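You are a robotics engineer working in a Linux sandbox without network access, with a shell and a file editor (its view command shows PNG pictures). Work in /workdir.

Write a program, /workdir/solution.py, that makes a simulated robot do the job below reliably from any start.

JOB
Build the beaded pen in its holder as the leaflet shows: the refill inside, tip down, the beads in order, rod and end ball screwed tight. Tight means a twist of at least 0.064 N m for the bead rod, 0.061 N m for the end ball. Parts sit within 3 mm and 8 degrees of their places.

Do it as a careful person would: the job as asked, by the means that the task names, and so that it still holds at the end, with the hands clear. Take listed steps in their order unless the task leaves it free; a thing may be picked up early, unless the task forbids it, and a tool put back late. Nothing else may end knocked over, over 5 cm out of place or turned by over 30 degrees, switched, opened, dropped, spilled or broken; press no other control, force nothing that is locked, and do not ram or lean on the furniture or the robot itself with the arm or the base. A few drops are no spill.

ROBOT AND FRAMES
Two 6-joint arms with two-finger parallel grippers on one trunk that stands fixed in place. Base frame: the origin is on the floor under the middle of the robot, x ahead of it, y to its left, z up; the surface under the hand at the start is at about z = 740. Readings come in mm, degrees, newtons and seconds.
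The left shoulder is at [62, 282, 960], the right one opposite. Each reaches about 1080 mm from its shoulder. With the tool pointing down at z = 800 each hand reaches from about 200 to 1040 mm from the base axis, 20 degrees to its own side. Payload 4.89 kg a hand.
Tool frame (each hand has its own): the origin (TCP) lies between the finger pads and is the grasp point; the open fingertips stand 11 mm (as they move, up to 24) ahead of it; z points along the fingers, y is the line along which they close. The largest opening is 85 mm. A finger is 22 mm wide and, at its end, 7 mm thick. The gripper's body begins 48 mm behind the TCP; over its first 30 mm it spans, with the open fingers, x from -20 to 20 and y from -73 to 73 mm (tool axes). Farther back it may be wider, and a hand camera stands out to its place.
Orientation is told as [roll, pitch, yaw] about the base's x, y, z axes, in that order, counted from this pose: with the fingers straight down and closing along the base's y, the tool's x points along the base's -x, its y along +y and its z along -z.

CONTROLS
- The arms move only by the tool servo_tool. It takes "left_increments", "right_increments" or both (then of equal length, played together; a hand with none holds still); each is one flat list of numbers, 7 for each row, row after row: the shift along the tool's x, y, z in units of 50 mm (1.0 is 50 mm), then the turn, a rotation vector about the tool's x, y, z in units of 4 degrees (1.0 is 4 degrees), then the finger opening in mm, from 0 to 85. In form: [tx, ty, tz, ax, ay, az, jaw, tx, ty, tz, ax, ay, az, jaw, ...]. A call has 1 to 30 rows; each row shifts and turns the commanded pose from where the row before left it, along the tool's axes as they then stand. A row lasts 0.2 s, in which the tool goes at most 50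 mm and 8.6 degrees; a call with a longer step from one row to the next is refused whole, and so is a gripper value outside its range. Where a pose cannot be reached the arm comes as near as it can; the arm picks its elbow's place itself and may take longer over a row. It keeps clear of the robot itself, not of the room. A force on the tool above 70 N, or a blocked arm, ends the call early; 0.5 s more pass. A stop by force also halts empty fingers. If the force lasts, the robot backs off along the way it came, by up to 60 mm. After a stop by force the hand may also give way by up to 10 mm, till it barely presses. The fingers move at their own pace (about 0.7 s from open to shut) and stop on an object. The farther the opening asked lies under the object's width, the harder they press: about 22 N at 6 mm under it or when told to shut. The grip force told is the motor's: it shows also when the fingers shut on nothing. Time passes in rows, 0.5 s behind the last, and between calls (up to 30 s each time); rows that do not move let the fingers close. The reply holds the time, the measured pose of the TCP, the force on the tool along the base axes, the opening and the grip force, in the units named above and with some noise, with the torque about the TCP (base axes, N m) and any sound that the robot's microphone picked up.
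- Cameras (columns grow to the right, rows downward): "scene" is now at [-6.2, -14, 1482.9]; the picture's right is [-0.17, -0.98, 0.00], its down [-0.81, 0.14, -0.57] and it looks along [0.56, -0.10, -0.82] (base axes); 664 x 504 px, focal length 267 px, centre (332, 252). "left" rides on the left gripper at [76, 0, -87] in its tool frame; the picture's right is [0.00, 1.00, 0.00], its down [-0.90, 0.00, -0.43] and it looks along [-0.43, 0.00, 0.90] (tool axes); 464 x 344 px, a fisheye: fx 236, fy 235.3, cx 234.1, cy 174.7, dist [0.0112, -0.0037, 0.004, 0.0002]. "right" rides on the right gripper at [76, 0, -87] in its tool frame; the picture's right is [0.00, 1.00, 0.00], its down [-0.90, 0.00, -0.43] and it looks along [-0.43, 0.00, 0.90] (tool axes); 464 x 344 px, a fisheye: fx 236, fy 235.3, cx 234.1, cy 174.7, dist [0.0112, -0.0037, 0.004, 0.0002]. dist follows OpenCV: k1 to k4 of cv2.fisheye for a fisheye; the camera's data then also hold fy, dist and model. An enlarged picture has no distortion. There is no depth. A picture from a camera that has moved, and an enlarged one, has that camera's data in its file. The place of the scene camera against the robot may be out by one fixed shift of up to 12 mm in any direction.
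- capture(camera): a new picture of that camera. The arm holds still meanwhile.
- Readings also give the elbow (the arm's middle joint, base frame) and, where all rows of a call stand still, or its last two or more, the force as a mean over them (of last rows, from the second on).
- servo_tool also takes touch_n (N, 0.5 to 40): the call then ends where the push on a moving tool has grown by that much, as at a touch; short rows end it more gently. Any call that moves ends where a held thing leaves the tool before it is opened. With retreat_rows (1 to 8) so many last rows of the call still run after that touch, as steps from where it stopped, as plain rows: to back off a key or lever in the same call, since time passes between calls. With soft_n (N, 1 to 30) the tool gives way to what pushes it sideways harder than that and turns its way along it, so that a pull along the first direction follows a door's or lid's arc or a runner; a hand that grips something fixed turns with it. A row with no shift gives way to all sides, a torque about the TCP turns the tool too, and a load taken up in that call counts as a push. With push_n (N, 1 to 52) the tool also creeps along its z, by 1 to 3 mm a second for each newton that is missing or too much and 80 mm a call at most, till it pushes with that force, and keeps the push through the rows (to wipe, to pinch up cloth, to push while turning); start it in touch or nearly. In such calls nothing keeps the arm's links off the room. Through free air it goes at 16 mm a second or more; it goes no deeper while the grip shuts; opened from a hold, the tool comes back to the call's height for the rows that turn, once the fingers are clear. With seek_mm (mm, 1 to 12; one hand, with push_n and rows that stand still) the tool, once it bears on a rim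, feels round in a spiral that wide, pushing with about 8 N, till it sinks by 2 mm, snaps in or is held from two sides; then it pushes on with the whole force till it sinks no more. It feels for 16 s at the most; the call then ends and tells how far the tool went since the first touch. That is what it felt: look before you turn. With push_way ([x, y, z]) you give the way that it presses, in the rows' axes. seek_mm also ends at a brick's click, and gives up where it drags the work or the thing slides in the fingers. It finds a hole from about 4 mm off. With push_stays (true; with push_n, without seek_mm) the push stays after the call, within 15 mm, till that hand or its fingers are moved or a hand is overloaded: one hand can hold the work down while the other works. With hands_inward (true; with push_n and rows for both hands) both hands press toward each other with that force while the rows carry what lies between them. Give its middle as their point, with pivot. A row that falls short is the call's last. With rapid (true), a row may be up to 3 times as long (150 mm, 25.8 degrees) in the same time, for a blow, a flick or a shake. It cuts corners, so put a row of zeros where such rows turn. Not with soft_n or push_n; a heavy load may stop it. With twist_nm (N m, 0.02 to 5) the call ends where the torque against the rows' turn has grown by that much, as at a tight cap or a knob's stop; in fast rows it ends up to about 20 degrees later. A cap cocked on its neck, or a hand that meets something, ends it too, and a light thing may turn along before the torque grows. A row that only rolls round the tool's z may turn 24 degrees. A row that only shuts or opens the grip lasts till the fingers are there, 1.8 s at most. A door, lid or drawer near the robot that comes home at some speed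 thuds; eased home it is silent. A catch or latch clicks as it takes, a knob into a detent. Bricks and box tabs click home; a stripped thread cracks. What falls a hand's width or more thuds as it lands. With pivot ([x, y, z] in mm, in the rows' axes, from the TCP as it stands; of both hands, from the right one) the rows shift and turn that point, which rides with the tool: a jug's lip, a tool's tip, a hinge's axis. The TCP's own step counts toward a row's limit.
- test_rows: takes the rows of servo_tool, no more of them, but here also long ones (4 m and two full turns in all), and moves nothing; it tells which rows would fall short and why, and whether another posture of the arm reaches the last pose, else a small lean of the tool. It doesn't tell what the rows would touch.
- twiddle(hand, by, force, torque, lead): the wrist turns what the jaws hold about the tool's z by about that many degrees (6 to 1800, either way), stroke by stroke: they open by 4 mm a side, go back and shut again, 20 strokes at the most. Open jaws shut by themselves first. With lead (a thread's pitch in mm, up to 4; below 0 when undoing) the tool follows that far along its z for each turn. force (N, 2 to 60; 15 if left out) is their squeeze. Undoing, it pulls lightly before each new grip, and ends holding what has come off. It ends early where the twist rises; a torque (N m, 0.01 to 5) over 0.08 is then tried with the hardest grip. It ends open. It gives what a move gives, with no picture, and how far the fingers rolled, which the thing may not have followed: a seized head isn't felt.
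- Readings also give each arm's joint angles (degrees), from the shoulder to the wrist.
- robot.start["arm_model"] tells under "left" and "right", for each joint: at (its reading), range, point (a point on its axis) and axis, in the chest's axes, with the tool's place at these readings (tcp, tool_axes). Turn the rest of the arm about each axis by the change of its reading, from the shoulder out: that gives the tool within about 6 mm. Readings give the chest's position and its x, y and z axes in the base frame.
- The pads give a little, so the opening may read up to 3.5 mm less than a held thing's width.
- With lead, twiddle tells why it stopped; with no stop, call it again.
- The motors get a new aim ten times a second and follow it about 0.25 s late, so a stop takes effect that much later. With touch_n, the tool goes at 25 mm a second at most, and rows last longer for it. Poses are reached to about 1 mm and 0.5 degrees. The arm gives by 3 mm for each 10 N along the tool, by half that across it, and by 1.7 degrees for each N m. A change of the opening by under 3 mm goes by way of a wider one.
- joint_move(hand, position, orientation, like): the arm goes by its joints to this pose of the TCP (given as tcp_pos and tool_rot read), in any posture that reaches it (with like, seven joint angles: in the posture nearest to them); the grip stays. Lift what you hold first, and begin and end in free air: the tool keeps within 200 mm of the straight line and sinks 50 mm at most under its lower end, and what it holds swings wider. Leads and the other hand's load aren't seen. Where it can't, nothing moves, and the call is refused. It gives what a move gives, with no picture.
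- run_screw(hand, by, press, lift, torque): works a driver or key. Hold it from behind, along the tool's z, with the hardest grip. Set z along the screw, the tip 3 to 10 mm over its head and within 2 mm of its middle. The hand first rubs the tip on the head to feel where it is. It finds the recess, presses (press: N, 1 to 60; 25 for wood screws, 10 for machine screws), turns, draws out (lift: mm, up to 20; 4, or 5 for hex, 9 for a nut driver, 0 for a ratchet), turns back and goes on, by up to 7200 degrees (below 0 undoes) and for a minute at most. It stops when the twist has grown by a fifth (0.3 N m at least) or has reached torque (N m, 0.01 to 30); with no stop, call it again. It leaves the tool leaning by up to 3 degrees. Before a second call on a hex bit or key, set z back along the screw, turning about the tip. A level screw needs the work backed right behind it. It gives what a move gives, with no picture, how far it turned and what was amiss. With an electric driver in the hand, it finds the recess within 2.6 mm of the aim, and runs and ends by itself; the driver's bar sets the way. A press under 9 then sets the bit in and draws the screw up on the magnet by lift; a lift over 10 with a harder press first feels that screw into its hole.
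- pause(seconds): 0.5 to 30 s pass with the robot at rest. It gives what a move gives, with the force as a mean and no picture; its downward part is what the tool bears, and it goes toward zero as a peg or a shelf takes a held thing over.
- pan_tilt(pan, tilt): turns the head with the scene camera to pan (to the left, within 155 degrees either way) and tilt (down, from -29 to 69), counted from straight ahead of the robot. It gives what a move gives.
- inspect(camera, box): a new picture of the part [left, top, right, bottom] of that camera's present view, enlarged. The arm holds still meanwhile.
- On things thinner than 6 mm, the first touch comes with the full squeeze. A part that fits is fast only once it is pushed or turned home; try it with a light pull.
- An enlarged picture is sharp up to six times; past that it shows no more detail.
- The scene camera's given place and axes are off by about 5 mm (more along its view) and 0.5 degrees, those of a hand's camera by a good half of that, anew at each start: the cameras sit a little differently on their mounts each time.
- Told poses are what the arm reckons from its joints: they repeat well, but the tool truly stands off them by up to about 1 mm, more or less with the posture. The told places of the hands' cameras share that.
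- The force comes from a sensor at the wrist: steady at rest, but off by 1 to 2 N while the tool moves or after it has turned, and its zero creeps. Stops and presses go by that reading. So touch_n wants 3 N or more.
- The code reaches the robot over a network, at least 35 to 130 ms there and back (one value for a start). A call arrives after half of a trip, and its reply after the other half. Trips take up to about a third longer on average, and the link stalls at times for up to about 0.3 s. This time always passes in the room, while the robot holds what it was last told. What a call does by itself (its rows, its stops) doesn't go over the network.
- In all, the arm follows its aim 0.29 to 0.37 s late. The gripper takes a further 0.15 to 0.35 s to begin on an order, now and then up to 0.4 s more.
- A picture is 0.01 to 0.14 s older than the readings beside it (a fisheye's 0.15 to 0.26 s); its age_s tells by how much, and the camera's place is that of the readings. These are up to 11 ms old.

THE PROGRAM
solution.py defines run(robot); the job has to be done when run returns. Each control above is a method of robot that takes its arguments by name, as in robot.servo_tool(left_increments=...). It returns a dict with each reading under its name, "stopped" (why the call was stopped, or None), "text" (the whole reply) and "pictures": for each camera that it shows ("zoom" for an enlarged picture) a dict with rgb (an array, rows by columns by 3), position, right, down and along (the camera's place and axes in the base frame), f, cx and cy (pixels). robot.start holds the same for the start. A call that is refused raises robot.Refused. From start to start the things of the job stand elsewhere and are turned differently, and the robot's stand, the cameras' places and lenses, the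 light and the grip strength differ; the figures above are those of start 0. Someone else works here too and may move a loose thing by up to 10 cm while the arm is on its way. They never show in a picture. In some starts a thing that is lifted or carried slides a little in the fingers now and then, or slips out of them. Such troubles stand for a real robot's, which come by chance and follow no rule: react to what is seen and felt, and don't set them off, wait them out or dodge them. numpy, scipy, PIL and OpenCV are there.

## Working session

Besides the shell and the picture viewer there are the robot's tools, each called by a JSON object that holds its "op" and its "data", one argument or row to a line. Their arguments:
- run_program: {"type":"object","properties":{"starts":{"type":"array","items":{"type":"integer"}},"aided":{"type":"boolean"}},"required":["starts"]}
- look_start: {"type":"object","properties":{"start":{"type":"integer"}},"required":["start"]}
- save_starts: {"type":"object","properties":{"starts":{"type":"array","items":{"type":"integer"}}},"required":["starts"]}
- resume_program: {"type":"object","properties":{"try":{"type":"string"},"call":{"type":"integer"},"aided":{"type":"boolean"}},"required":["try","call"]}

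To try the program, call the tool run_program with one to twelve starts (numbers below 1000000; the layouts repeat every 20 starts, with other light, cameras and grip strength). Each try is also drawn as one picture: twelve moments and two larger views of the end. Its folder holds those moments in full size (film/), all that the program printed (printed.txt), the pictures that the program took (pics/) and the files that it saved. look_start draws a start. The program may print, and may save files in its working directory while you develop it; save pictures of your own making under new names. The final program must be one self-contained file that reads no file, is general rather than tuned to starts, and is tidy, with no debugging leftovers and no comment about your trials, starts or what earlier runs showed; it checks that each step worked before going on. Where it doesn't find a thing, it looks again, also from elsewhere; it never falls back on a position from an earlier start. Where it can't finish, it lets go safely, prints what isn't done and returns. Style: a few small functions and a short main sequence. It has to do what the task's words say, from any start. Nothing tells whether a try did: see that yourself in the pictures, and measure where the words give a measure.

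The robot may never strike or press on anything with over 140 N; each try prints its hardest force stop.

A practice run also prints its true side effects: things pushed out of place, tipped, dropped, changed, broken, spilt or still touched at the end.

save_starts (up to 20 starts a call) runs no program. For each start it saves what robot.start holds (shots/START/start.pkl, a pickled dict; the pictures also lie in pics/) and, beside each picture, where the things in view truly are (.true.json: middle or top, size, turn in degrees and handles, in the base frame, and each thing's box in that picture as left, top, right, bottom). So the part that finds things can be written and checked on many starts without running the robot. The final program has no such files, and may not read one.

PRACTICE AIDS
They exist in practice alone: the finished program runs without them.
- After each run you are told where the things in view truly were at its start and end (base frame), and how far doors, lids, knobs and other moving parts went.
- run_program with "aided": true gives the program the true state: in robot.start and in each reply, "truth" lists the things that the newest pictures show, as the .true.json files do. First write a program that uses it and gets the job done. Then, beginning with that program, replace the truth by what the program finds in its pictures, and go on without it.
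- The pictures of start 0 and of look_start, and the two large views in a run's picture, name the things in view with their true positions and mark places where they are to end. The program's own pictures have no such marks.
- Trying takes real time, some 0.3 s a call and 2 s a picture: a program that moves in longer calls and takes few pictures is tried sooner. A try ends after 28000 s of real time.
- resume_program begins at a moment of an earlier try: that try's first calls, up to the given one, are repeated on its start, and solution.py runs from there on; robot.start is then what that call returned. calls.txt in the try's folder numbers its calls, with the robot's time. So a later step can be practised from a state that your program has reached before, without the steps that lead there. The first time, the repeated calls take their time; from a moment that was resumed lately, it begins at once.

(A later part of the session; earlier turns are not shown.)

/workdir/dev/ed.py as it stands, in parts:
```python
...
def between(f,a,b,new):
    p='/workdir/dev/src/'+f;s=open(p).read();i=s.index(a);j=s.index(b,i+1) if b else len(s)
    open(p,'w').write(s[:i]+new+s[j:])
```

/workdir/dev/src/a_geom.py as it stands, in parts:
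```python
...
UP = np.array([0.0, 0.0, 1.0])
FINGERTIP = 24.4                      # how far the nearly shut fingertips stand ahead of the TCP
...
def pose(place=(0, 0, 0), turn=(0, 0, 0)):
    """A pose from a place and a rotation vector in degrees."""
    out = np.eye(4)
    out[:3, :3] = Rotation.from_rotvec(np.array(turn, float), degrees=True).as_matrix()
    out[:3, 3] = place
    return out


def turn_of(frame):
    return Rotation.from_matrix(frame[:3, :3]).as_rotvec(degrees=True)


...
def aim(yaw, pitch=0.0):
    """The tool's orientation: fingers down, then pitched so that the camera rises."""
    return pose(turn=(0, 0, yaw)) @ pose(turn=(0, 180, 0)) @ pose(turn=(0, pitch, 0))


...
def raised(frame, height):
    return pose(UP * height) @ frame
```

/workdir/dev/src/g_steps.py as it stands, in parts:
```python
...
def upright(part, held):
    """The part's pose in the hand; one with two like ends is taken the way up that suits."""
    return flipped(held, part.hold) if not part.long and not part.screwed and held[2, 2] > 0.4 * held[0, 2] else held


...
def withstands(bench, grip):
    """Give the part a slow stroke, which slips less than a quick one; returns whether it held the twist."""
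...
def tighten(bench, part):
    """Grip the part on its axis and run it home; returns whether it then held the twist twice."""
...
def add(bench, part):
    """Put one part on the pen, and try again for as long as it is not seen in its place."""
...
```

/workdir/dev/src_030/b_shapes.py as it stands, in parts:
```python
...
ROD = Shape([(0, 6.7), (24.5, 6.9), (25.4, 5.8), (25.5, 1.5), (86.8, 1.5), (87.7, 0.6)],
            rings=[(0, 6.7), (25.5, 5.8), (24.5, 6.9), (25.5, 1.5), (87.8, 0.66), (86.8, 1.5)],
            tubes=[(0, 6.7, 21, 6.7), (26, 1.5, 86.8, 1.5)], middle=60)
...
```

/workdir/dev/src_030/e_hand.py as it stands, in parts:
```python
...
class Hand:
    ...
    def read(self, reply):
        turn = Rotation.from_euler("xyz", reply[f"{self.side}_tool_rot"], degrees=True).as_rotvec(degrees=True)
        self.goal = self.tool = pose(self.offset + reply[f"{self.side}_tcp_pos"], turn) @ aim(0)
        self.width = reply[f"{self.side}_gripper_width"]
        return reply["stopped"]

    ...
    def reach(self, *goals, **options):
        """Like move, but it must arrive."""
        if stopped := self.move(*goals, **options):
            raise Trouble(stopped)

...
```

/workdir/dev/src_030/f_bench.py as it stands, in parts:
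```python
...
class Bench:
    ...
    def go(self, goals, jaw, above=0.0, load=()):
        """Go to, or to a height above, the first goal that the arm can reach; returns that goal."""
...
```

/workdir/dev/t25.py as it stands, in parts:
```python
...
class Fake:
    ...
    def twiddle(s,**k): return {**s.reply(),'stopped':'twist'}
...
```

{"op": "run_program", "data": {
  "starts": [214,216,218,219,40,205,207,210],
  "aided": true
}}

```text
start 214: the program ran to its end; ended at 907 s after 437 calls; force stops 0; side effects: none; picture: runs/040_start214/film.png
truly, at the start (base frame, mm): pen barrel middle [409.0, 15.0, 785.0], turned -73.0 degrees; ink refill middle [423.0, -28.0, 785.0], turned -73.0 degrees; pink bead middle [742.0, -277.0, 747.0], turned 97.0 degrees; gold spacer middle [554.0, -187.0, 757.0], turned -35.0 degrees; dotted bead middle [624.0, 19.0, 748.0], turned 40.0 degrees; yellow bead middle [803.0, -234.0, 747.0], turned 18.0 degrees; bead rod middle [435.0, -73.0, 790.0], turned -73.0 degrees; end ball middle [592.0, -214.0, 760.0], turned -35.0 degrees; beaded pen leaflet middle [708.0, 153.0, 873.0], turned -40.0 degrees; pen parts rack middle [422.0, -28.0, 758.0], turned -73.0 degrees; purple bead middle [631.0, -241.0, 761.0], turned -35.0 degrees; green tape middle [788.0, -407.0, 749.0], turned -155.0 degrees; green bead middle [583.0, -146.0, 761.0], turned -35.0 degrees; bead board middle [621.0, -173.0, 749.0], turned -35.0 degrees
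truly, at the end (base frame, mm): pen barrel middle [565.0, -29.0, 787.0], turned -107.0 degrees; ink refill middle [566.0, -29.0, 800.0], turned -90.0 degrees; pink bead middle [565.0, -29.0, 853.0], turned 84.0 degrees; gold spacer middle [566.0, -29.0, 885.0], turned -52.0 degrees; dotted bead middle [566.0, -29.0, 874.0], turned -10.0 degrees; gold spacer middle [566.0, -29.0, 863.0], turned -42.0 degrees; yellow bead middle [566.0, -29.0, 895.0], turned -22.0 degrees; bead rod middle [566.0, -29.0, 864.0], turned -36.0 degrees; end ball middle [566.0, -29.0, 908.0], turned -99.0 degrees; pen parts rack middle [422.0, -29.0, 758.0], turned -73.0 degrees; beaded pen leaflet middle [708.0, 153.0, 873.0], turned -40.0 degrees; green bead middle [583.0, -146.0, 761.0], turned -35.0 degrees; bead board middle [621.0, -173.0, 749.0], turned -35.0 degrees; purple bead middle [631.0, -241.0, 761.0], turned -35.0 degrees
truly, parts that move: club box left front ear turns from 90 (shut) to 0 (open) degrees: -0 at the start, -0 to -0 on the way, -0 at the end; club box left side turns from 90 (shut) to 0 (open) degrees: 0 at the start, 0 to 0 on the way, 0 at the end; club box left back ear turns from 90 (shut) to 0 (open) degrees: 0 at the start, 0 to 0 on the way, 0 at the end; club box left lid wing turns from 90 (shut) to 0 (open) degrees: 0 at the start, 0 to 0 on the way, 0 at the end
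END built 9 troubles 0 calls 437 time 907.1 real 1552 cpu 40
rod+80/1 rod+87/0 all-57/17 all-70/16 all-43/11 all-53/10 all+83/8 all+90/6

start 216: the program ran to its end; ended at 777 s after 387 calls; force stops 0; side effects: none; picture: runs/040_start216/film.png
truly, at the start (base frame, mm): pen barrel middle [473.0, 131.0, 785.0], turned -81.0 degrees; ink refill middle [481.0, 86.0, 785.0], turned -81.0 degrees; pink bead middle [671.0, -161.0, 747.0], turned -128.0 degrees; gold spacer middle [672.0, -55.0, 757.0], turned -58.0 degrees; dotted bead middle [590.0, -54.0, 748.0], turned 101.0 degrees; yellow bead middle [546.0, -11.0, 747.0], turned 88.0 degrees; bead rod middle [487.0, 40.0, 790.0], turned -81.0 degrees; end ball middle [697.0, -95.0, 760.0], turned -58.0 degrees; purple bead middle [722.0, -135.0, 761.0], turned -58.0 degrees; pen parts rack middle [480.0, 87.0, 758.0], turned -81.0 degrees; bead board middle [740.0, -68.0, 749.0], turned -58.0 degrees; green bead middle [714.0, -29.0, 761.0], turned -58.0 degrees; green tape middle [894.0, -301.0, 749.0], turned -155.0 degrees; beaded pen leaflet middle [845.0, 195.0, 873.0], turned -32.0 degrees; eraser middle [947.0, -248.0, 748.0], turned -37.0 degrees; club box left front ear middle [952.0, -372.0, 741.0], turned to -0.0 degrees (shut 90.0, open 0.0)
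truly, at the end (base frame, mm): pen barrel middle [671.0, 77.0, 787.0], turned -109.0 degrees; pink bead middle [671.0, 77.0, 853.0], turned -134.0 degrees; gold spacer middle [672.0, 77.0, 863.0], turned -61.0 degrees; dotted bead middle [672.0, 77.0, 874.0], turned 89.0 degrees; gold spacer middle [672.0, 77.0, 885.0], turned -65.0 degrees; yellow bead middle [672.0, 77.0, 895.0], turned 77.0 degrees; bead rod middle [671.0, 77.0, 864.0], turned -39.0 degrees; end ball middle [672.0, 77.0, 908.0], turned -98.0 degrees; pen parts rack middle [481.0, 86.0, 758.0], turned -81.0 degrees; beaded pen leaflet middle [845.0, 195.0, 873.0], turned -32.0 degrees; green bead middle [714.0, -29.0, 761.0], turned -58.0 degrees; bead board middle [740.0, -68.0, 749.0], turned -58.0 degrees; purple bead middle [722.0, -135.0, 761.0], turned -58.0 degrees
truly, parts that move: club box left front ear turns from 90 (shut) to 0 (open) degrees: -0 at the start, -0 to -0 on the way, -0 at the end; club box left side turns from 90 (shut) to 0 (open) degrees: 0 at the start, 0 to 0 on the way, 0 at the end; club box left back ear turns from 90 (shut) to 0 (open) degrees: 0 at the start, 0 to 0 on the way, 0 at the end
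END built 9 troubles 0 calls 387 time 777.4 real 1327 cpu 38
rod+123/1 rod-60/2 rod+80/0 all+83/19 all+93/9

start 218: the program ran to its end; ended at 792 s after 383 calls; force stops 0; side effects: none; picture: runs/040_start218/film.png
truly, at the start (base frame, mm): pen barrel middle [461.0, 113.0, 785.0], turned -59.0 degrees; ink refill middle [486.0, 75.0, 785.0], turned -59.0 degrees; pink bead middle [670.0, -18.0, 747.0], turned 9.0 degrees; gold spacer middle [619.0, -179.0, 757.0], turned -62.0 degrees; dotted bead middle [482.0, -132.0, 748.0], turned 78.0 degrees; gold spacer middle [707.0, -238.0, 757.0], turned -62.0 degrees; yellow bead middle [496.0, -58.0, 747.0], turned 23.0 degrees; bead rod middle [509.0, 35.0, 790.0], turned -59.0 degrees; end ball middle [641.0, -220.0, 760.0], turned -62.0 degrees; purple bead middle [663.0, -262.0, 761.0], turned -62.0 degrees; green tape middle [788.0, -407.0, 749.0], turned -155.0 degrees; bead board middle [685.0, -197.0, 749.0], turned -62.0 degrees; beaded pen leaflet middle [724.0, 204.0, 873.0], turned -34.0 degrees; green bead middle [663.0, -155.0, 761.0], turned -62.0 degrees; eraser middle [841.0, -354.0, 748.0], turned -37.0 degrees; pen parts rack middle [485.0, 75.0, 758.0], turned -59.0 degrees
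truly, at the end (base frame, mm): pen barrel middle [565.0, -29.0, 787.0], turned -110.0 degrees; ink refill middle [565.0, -28.0, 800.0], turned -55.0 degrees; pink bead middle [565.0, -29.0, 853.0], turned 2.0 degrees; gold spacer middle [565.0, -29.0, 863.0], turned -63.0 degrees; dotted bead middle [565.0, -29.0, 874.0], turned 57.0 degrees; gold spacer middle [565.0, -29.0, 885.0], turned -78.0 degrees; yellow bead middle [565.0, -29.0, 895.0], turned -7.0 degrees; bead rod middle [565.0, -29.0, 864.0], turned -18.0 degrees; end ball middle [565.0, -29.0, 908.0], turned -139.0 degrees; pen parts rack middle [485.0, 75.0, 758.0], turned -58.0 degrees; beaded pen leaflet middle [724.0, 204.0, 873.0], turned -34.0 degrees; green bead middle [663.0, -155.0, 761.0], turned -62.0 degrees; bead board middle [685.0, -197.0, 749.0], turned -62.0 degrees; purple bead middle [663.0, -262.0, 761.0], turned -62.0 degrees
truly, parts that move: club box left front ear turns from 90 (shut) to 0 (open) degrees: -0 at the start, -0 to -0 on the way, -0 at the end; club box left side turns from 90 (shut) to 0 (open) degrees: 0 at the start, 0 to 0 on the way, 0 at the end
END built 9 troubles 0 calls 383 time 791.8 real 1343 cpu 39
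rod+87/-1 rod+80/0 all-63/26 all+103/7 all-30/21 all+93/2

start 219: the program ran to its end; ended at 1190 s after 554 calls; force stops 0; side effects: none; picture: runs/040_start219/film.png
truly, at the start (base frame, mm): pen barrel middle [475.0, 124.0, 785.0], turned -76.0 degrees; ink refill middle [487.0, 80.0, 785.0], turned -76.0 degrees; gold spacer middle [668.0, -115.0, 757.0], turned -45.0 degrees; dotted bead middle [804.0, -47.0, 748.0], turned 120.0 degrees; gold spacer middle [770.0, -146.0, 757.0], turned -45.0 degrees; yellow bead middle [552.0, -60.0, 747.0], turned 27.0 degrees; bead rod middle [498.0, 35.0, 790.0], turned -76.0 degrees; end ball middle [702.0, -148.0, 760.0], turned -45.0 degrees; beaded pen leaflet middle [808.0, 284.0, 873.0], turned -62.0 degrees; pen parts rack middle [486.0, 81.0, 758.0], turned -76.0 degrees; green bead middle [703.0, -80.0, 761.0], turned -45.0 degrees; purple bead middle [735.0, -181.0, 761.0], turned -45.0 degrees; green tape middle [858.0, -337.0, 749.0], turned -155.0 degrees; bead board middle [737.0, -113.0, 749.0], turned -45.0 degrees
truly, at the end (base frame, mm): pen barrel middle [636.0, 42.0, 787.0], turned -49.0 degrees; ink refill middle [635.0, 41.0, 800.0], turned -78.0 degrees; pink bead middle [635.0, 41.0, 853.0], turned 0.0 degrees; gold spacer middle [635.0, 42.0, 863.0], turned -65.0 degrees; dotted bead middle [635.0, 42.0, 874.0], turned 90.0 degrees; gold spacer middle [635.0, 42.0, 885.0], turned -75.0 degrees; yellow bead middle [635.0, 42.0, 895.0], turned 2.0 degrees; bead rod middle [636.0, 42.0, 864.0], turned -35.0 degrees; end ball middle [635.0, 42.0, 908.0], turned -123.0 degrees; beaded pen leaflet middle [808.0, 284.0, 873.0], turned -62.0 degrees; pen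 parts rack middle [486.0, 81.0, 758.0], turned -76.0 degrees; green bead middle [703.0, -80.0, 761.0], turned -45.0 degrees; bead board middle [737.0, -113.0, 749.0], turned -45.0 degrees; purple bead middle [735.0, -181.0, 761.0], turned -45.0 degrees
truly, parts that move: club box left back ear turns from 90 (shut) to 0 (open) degrees: 0 at the start, 0 to 0 on the way, 0 at the end; club box left front ear turns from 90 (shut) to 0 (open) degrees: -0 at the start, -0 to -0 on the way, -0 at the end; club box left side turns from 90 (shut) to 0 (open) degrees: 0 at the start, 0 to 0 on the way, 0 at the end
END built 9 troubles 1 calls 554 time 1190.4 real 2177 cpu 40
rod+83/0 rod+77/0 all-67/18 all-40/8 all-70/11 all-73/8 all-67/0 all-43/4 all-37/6 all-40/4 all-57/4 all+83/4 all-37/1 all+97/2 all+87/3

start 40: the program ran to its end; ended at 754 s after 386 calls; force stops 0; side effects: none; picture: runs/040_start40/film.png
truly, at the start (base frame, mm): pen barrel middle [405.0, 130.0, 785.0], turned -55.0 degrees; ink refill middle [432.0, 93.0, 785.0], turned -55.0 degrees; pink bead middle [567.0, -33.0, 747.0], turned 28.0 degrees; gold spacer middle [557.0, -190.0, 757.0], turned -26.0 degrees; dotted bead middle [579.0, 131.0, 748.0], turned 146.0 degrees; gold spacer middle [664.0, -185.0, 757.0], turned -26.0 degrees; yellow bead middle [742.0, -17.0, 747.0], turned -17.0 degrees; bead rod middle [458.0, 54.0, 790.0], turned -55.0 degrees; end ball middle [600.0, -210.0, 760.0], turned -26.0 degrees; beaded pen leaflet middle [794.0, 142.0, 873.0], turned -48.0 degrees; purple bead middle [642.0, -230.0, 761.0], turned -26.0 degrees; pen parts rack middle [431.0, 93.0, 758.0], turned -55.0 degrees; green bead middle [579.0, -145.0, 761.0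], turned -26.0 degrees; bead board middle [621.0, -165.0, 749.0], turned -26.0 degrees; green tape middle [823.0, -372.0, 749.0], turned -155.0 degrees
truly, at the end (base frame, mm): pen barrel middle [600.0, 6.0, 787.0], turned -50.0 degrees; ink refill middle [600.0, 6.0, 800.0], turned -75.0 degrees; pink bead middle [601.0, 6.0, 853.0], turned 21.0 degrees; gold spacer middle [601.0, 6.0, 885.0], turned -40.0 degrees; dotted bead middle [601.0, 6.0, 874.0], turned 133.0 degrees; gold spacer middle [601.0, 6.0, 863.0], turned -34.0 degrees; yellow bead middle [601.0, 6.0, 895.0], turned -58.0 degrees; bead rod middle [600.0, 6.0, 864.0], turned -24.0 degrees; end ball middle [600.0, 6.0, 908.0], turned -77.0 degrees; pen parts rack middle [431.0, 93.0, 758.0], turned -55.0 degrees; beaded pen leaflet middle [794.0, 142.0, 873.0], turned -48.0 degrees; green bead middle [579.0, -145.0, 761.0], turned -26.0 degrees; bead board middle [621.0, -165.0, 749.0], turned -26.0 degrees; purple bead middle [642.0, -230.0, 761.0], turned -26.0 degrees
truly, parts that move: club box left front ear turns from 90 (shut) to 0 (open) degrees: -0 at the start, -0 to -0 on the way, -0 at the end
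END built 9 troubles 0 calls 386 time 753.7 real 1239 cpu 46
rod+130/0 rod+107/0 all-63/11 all+90/25 all-70/3 all+80/5

start 205: the program ran to its end; ended at 933 s after 464 calls; force stops 0; side effects: none; picture: runs/040_start205/film.png
truly, at the start (base frame, mm): pen barrel middle [444.0, 215.0, 785.0], turned -36.0 degrees; ink refill middle [481.0, 189.0, 785.0], turned -36.0 degrees; pink bead middle [503.0, 50.0, 747.0], turned -165.0 degrees; gold spacer middle [602.0, -51.0, 757.0], turned -51.0 degrees; dotted bead middle [586.0, 5.0, 748.0], turned -163.0 degrees; gold spacer middle [701.0, -92.0, 757.0], turned -51.0 degrees; yellow bead middle [583.0, 70.0, 747.0], turned -39.0 degrees; bead rod middle [518.0, 160.0, 790.0], turned -36.0 degrees; end ball middle [632.0, -88.0, 760.0], turned -51.0 degrees; purple bead middle [662.0, -124.0, 761.0], turned -51.0 degrees; green tape middle [858.0, -266.0, 749.0], turned -155.0 degrees; beaded pen leaflet middle [754.0, 263.0, 873.0], turned -36.0 degrees; bead board middle [671.0, -56.0, 749.0], turned -51.0 degrees; pen parts rack middle [480.0, 188.0, 758.0], turned -36.0 degrees; eraser middle [911.0, -213.0, 748.0], turned -37.0 degrees; green bead middle [641.0, -20.0, 761.0], turned -51.0 degrees
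truly, at the end (base frame, mm): pen barrel middle [636.0, 112.0, 788.0], turned -45.0 degrees; ink refill middle [637.0, 112.0, 800.0], turned -25.0 degrees; pink bead middle [637.0, 112.0, 853.0], turned -102.0 degrees; gold spacer middle [639.0, 112.0, 885.0], turned -73.0 degrees; dotted bead middle [638.0, 112.0, 874.0], turned 180.0 degrees; gold spacer middle [638.0, 112.0, 863.0], turned -64.0 degrees; yellow bead middle [639.0, 112.0, 895.0], turned -60.0 degrees; bead rod middle [638.0, 112.0, 864.0], turned 11.0 degrees; end ball middle [639.0, 112.0, 908.0], turned -100.0 degrees; beaded pen leaflet middle [754.0, 263.0, 873.0], turned -36.0 degrees; green bead middle [641.0, -20.0, 761.0], turned -51.0 degrees; bead board middle [671.0, -56.0, 749.0], turned -51.0 degrees; purple bead middle [662.0, -124.0, 761.0], turned -51.0 degrees; pen parts rack middle [481.0, 188.0, 758.0], turned -36.0 degrees
truly, parts that move: club box left front ear turns from 90 (shut) to 0 (open) degrees: -0 at the start, -0 to -0 on the way, -0 at the end
END built 9 troubles 0 calls 464 time 932.8 real 1559 cpu 35
rod-63/0 rod-57/0 rod-73/0 rod+93/0 rod+77/0 all-67/6 all-53/6 all-53/16 all-63/1 all-73/11 all+103/8 all+90/5

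start 207: the program ran to its end; ended at 776 s after 377 calls; force stops 0; side effects: none; picture: runs/040_start207/film.png
truly, at the start (base frame, mm): pen barrel middle [638.0, 203.0, 785.0], turned -68.0 degrees; ink refill middle [656.0, 161.0, 785.0], turned -68.0 degrees; dotted bead middle [779.0, 47.0, 748.0], turned 171.0 degrees; yellow bead middle [795.0, -245.0, 747.0], turned 162.0 degrees; bead rod middle [673.0, 117.0, 790.0], turned -68.0 degrees; pen parts rack middle [655.0, 161.0, 758.0], turned -68.0 degrees; purple bead middle [760.0, -226.0, 761.0], turned -62.0 degrees; green bead middle [761.0, -120.0, 761.0], turned -62.0 degrees; bead board middle [783.0, -161.0, 749.0], turned -62.0 degrees; beaded pen leaflet middle [872.0, 262.0, 873.0], turned -33.0 degrees
truly, at the end (base frame, mm): pen barrel middle [706.0, 42.0, 787.0], turned -109.0 degrees; pink bead middle [706.0, 41.0, 853.0], turned -35.0 degrees; gold spacer middle [707.0, 41.0, 863.0], turned -67.0 degrees; dotted bead middle [707.0, 41.0, 874.0], turned 151.0 degrees; gold spacer middle [707.0, 41.0, 885.0], turned -83.0 degrees; yellow bead middle [707.0, 41.0, 895.0], turned 77.0 degrees; bead rod middle [706.0, 42.0, 864.0], turned -31.0 degrees; end ball middle [706.0, 42.0, 908.0], turned -100.0 degrees; green bead middle [761.0, -120.0, 761.0], turned -62.0 degrees; bead board middle [783.0, -161.0, 749.0], turned -62.0 degrees; beaded pen leaflet middle [872.0, 262.0, 873.0], turned -33.0 degrees; pen parts rack middle [656.0, 161.0, 758.0], turned -68.0 degrees; purple bead middle [760.0, -226.0, 761.0], turned -62.0 degrees
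truly, parts that move: club box left front ear turns from 90 (shut) to 0 (open) degrees: -0 at the start, -0 to -0 on the way, -0 at the end; club box left side turns from 90 (shut) to 0 (open) degrees: 0 at the start, 0 to 0 on the way, 0 at the end
END built 9 troubles 0 calls 377 time 776.1 real 1408 cpu 38
rod+93/1 rod+97/0 all-50/16 all+80/9 all+80/5

start 210: the program ran to its end; ended at 836 s after 424 calls; force stops 0; side effects: none; picture: runs/040_start210/film.png
truly, at the start (base frame, mm): pen barrel middle [389.0, 89.0, 785.0], turned -22.0 degrees; ink refill middle [432.0, 73.0, 785.0], turned -22.0 degrees; pink bead middle [737.0, 36.0, 748.0], turned 79.0 degrees; dotted bead middle [722.0, -155.0, 748.0], turned 118.0 degrees; yellow bead middle [503.0, 75.0, 748.0], turned -55.0 degrees; bead rod middle [474.0, 54.0, 790.0], turned -22.0 degrees; beaded pen leaflet middle [736.0, 227.0, 873.0], turned -37.0 degrees; purple bead middle [645.0, -95.0, 761.0], turned -45.0 degrees; pen parts rack middle [431.0, 72.0, 758.0], turned -22.0 degrees; green bead middle [614.0, 7.0, 761.0], turned -45.0 degrees; green tape middle [788.0, -266.0, 749.0], turned -155.0 degrees; bead board middle [647.0, -26.0, 749.0], turned -45.0 degrees; eraser middle [841.0, -213.0, 748.0], turned -37.0 degrees
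truly, at the end (base frame, mm): pen barrel middle [565.0, 112.0, 787.0], turned -50.0 degrees; ink refill middle [565.0, 113.0, 800.0], turned -26.0 degrees; pink bead middle [565.0, 112.0, 853.0], turned 52.0 degrees; gold spacer middle [565.0, 112.0, 863.0], turned -79.0 degrees; dotted bead middle [565.0, 112.0, 874.0], turned 33.0 degrees; gold spacer middle [565.0, 112.0, 885.0], turned -72.0 degrees; yellow bead middle [565.0, 112.0, 895.0], turned 166.0 degrees; bead rod middle [565.0, 112.0, 864.0], turned 16.0 degrees; end ball middle [565.0, 112.0, 908.0], turned -110.0 degrees; beaded pen leaflet middle [736.0, 227.0, 873.0], turned -37.0 degrees; pen parts rack middle [430.0, 72.0, 758.0], turned -22.0 degrees; green bead middle [614.0, 7.0, 761.0], turned -45.0 degrees; bead board middle [647.0, -26.0, 749.0], turned -45.0 degrees; purple bead middle [645.0, -95.0, 761.0], turned -45.0 degrees
truly, parts that move: club box left front ear turns from 90 (shut) to 0 (open) degrees: -0 at the start, -0 to -0 on the way, -0 at the end; club box left side turns from 90 (shut) to 0 (open) degrees: 0 at the start, 0 to 0 on the way, 0 at the end
END built 9 troubles 1 calls 424 time 835.8 real 1364 cpu 63
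rod+87/-1 rod+110/0 all+120/33 all-63/14 all+83/1
```

```bash
cd /workdir && cp -r dev/src dev/src_040 && cat > dev/tmp.py <<'EOF'
from dev.ed import *
between('g_steps.py', 'def tighten(bench, part):', 'def add(bench, part):', '''def tighten(bench, part):
    """Run the part home on its thread; returns whether it then held the twist twice, with the pen upright."""
    hand, (above, lead) = bench.hand, (20, 1.0) if part.shape is ROD else (3, 0.5)
    level = part.seat + above + FINGERTIP
    grip = pose(UP * level, -turn_of(bench.holder)) @ aim(bench.facing + 60)
    bench.go([bench.pen @ grip], 22, above=part.seat + part.length + 45 - level)
    hand.reach(bench.pen @ grip, touch_n=5)
    for _ in range(4):
        if hand.read(bench.robot.twiddle(hand="right", by=1800, force=20, torque=0.1, lead=lead)):
            return 2 in accumulate(int(withstands(bench, raised(bench.holder @ grip, -2))) for _ in range(10))
    return False


''')
EOF
python -m dev.tmp && dev/build.sh && python -m dev.t30 && (cat dev/drop.py; echo "MODE, SALT, ATTEMPTS = 'long', 3, 7") > dev/x.py; dev/build.sh dev/x.py; grep -h -E "RISE end ball" runs/040_start*/log.txt; grep -h "    ! " runs/040_start*/log.txt | grep -v -E "TOUCH|fingers rolled" | cut -c1-200 | head
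```

```text
1309 solution.py
False [[ -0.82  -0.57   0.   635.59]
 [ -0.57   0.82   0.    41.76]
 [ -0.     0.    -1.   927.37]
 [  0.     0.     0.     1.  ]]
1345 solution.py
    RISE end ball 2.92 lean 1.3 
    RISE end ball 0.06 lean 1.3 
    RISE end ball 2.43 lean 0.2 
    RISE end ball -0.01 lean 0.1 
    RISE end ball 2.39 lean 0.3 
    RISE end ball -0.41 lean 0.1 
    RISE end ball 2.66 lean 0.6 
    RISE end ball -0.04 lean 0.4 
    RISE end ball 2.59 lean 0.4 
    RISE end ball 0.09 lean 0.3 
    RISE end ball 1.94 lean 0.4 
    RISE end ball -0.28 lean 0.0 
    RISE end ball 1.65 lean 0.6 
    RISE end ball -0.72 lean 0.1 
    RISE end ball -0.8 lean 0.1 
    RISE end ball 2.23 lean 0.1 
    RISE end ball -0.18 lean 0.1 
    ! 131 stopped in row 22 (right hand): the torque grew by the amount asked; the commanded pose is now the measured one [] [636.08 112.95 862.57] F [-1.0, -1.3, 0.7] w 13.9
    ! 143 stopped in row 16 (right hand): the torque grew by the amount asked; the commanded pose is now the measured one [] [636.58 113.15 862.47] F [-1.7, -1.3, 0.1] w 13.6
    ! 155 stopped in row 20 (right hand): the torque grew by the amount asked; the commanded pose is now the measured one [] [636.48 112.55 862.67] F [-2.5, -0.3, 0.3] w 13.9
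    ! 167 stopped in row 23 (right hand): the torque grew by the amount asked; the commanded pose is now the measured one [] [636.28 112.95 862.77] F [-1.4, 0.2, 0.8] w 13.9
    ! 179 stopped in row 20 (right hand): the torque grew by the amount asked; the commanded pose is now the measured one [] [636.38 113.25 862.87] F [-1.7, 0.0, 0.2] w 13.9
    ! 367 stopped in row 21 (right hand): the torque grew by the amount asked; the commanded pose is now the measured one [] [638.29 110.65 927.37] F [-1.5, -1.4, -0.3] w 12.7
    ! 379 stopped in row 20 (right hand): the torque grew by the amount asked; the commanded pose is now the measured one [] [638.99 111.25 927.17] F [-1.5, -1.2, 0.2] w 12.4
    ! 405 stopped in row 11 (right hand): the torque grew by the amount asked; the commanded pose is now the measured one [] [638.89 111.35 927.87] F [-0.7, 0.0, 0.4] w 12.7
    ! 130 stopped in row 11 (right hand): the torque grew by the amount asked; the commanded pose is now the measured one [] [564.77 112.15 862.73] F [-0.8, 1.4, 0.5] w 14.0
    ! 142 stopped in row 9 (right hand): the torque grew by the amount asked; the commanded pose is now the measured one [] [564.67 112.25 862.93] F [0.7, 0.0, 0.0] w 14.0
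```

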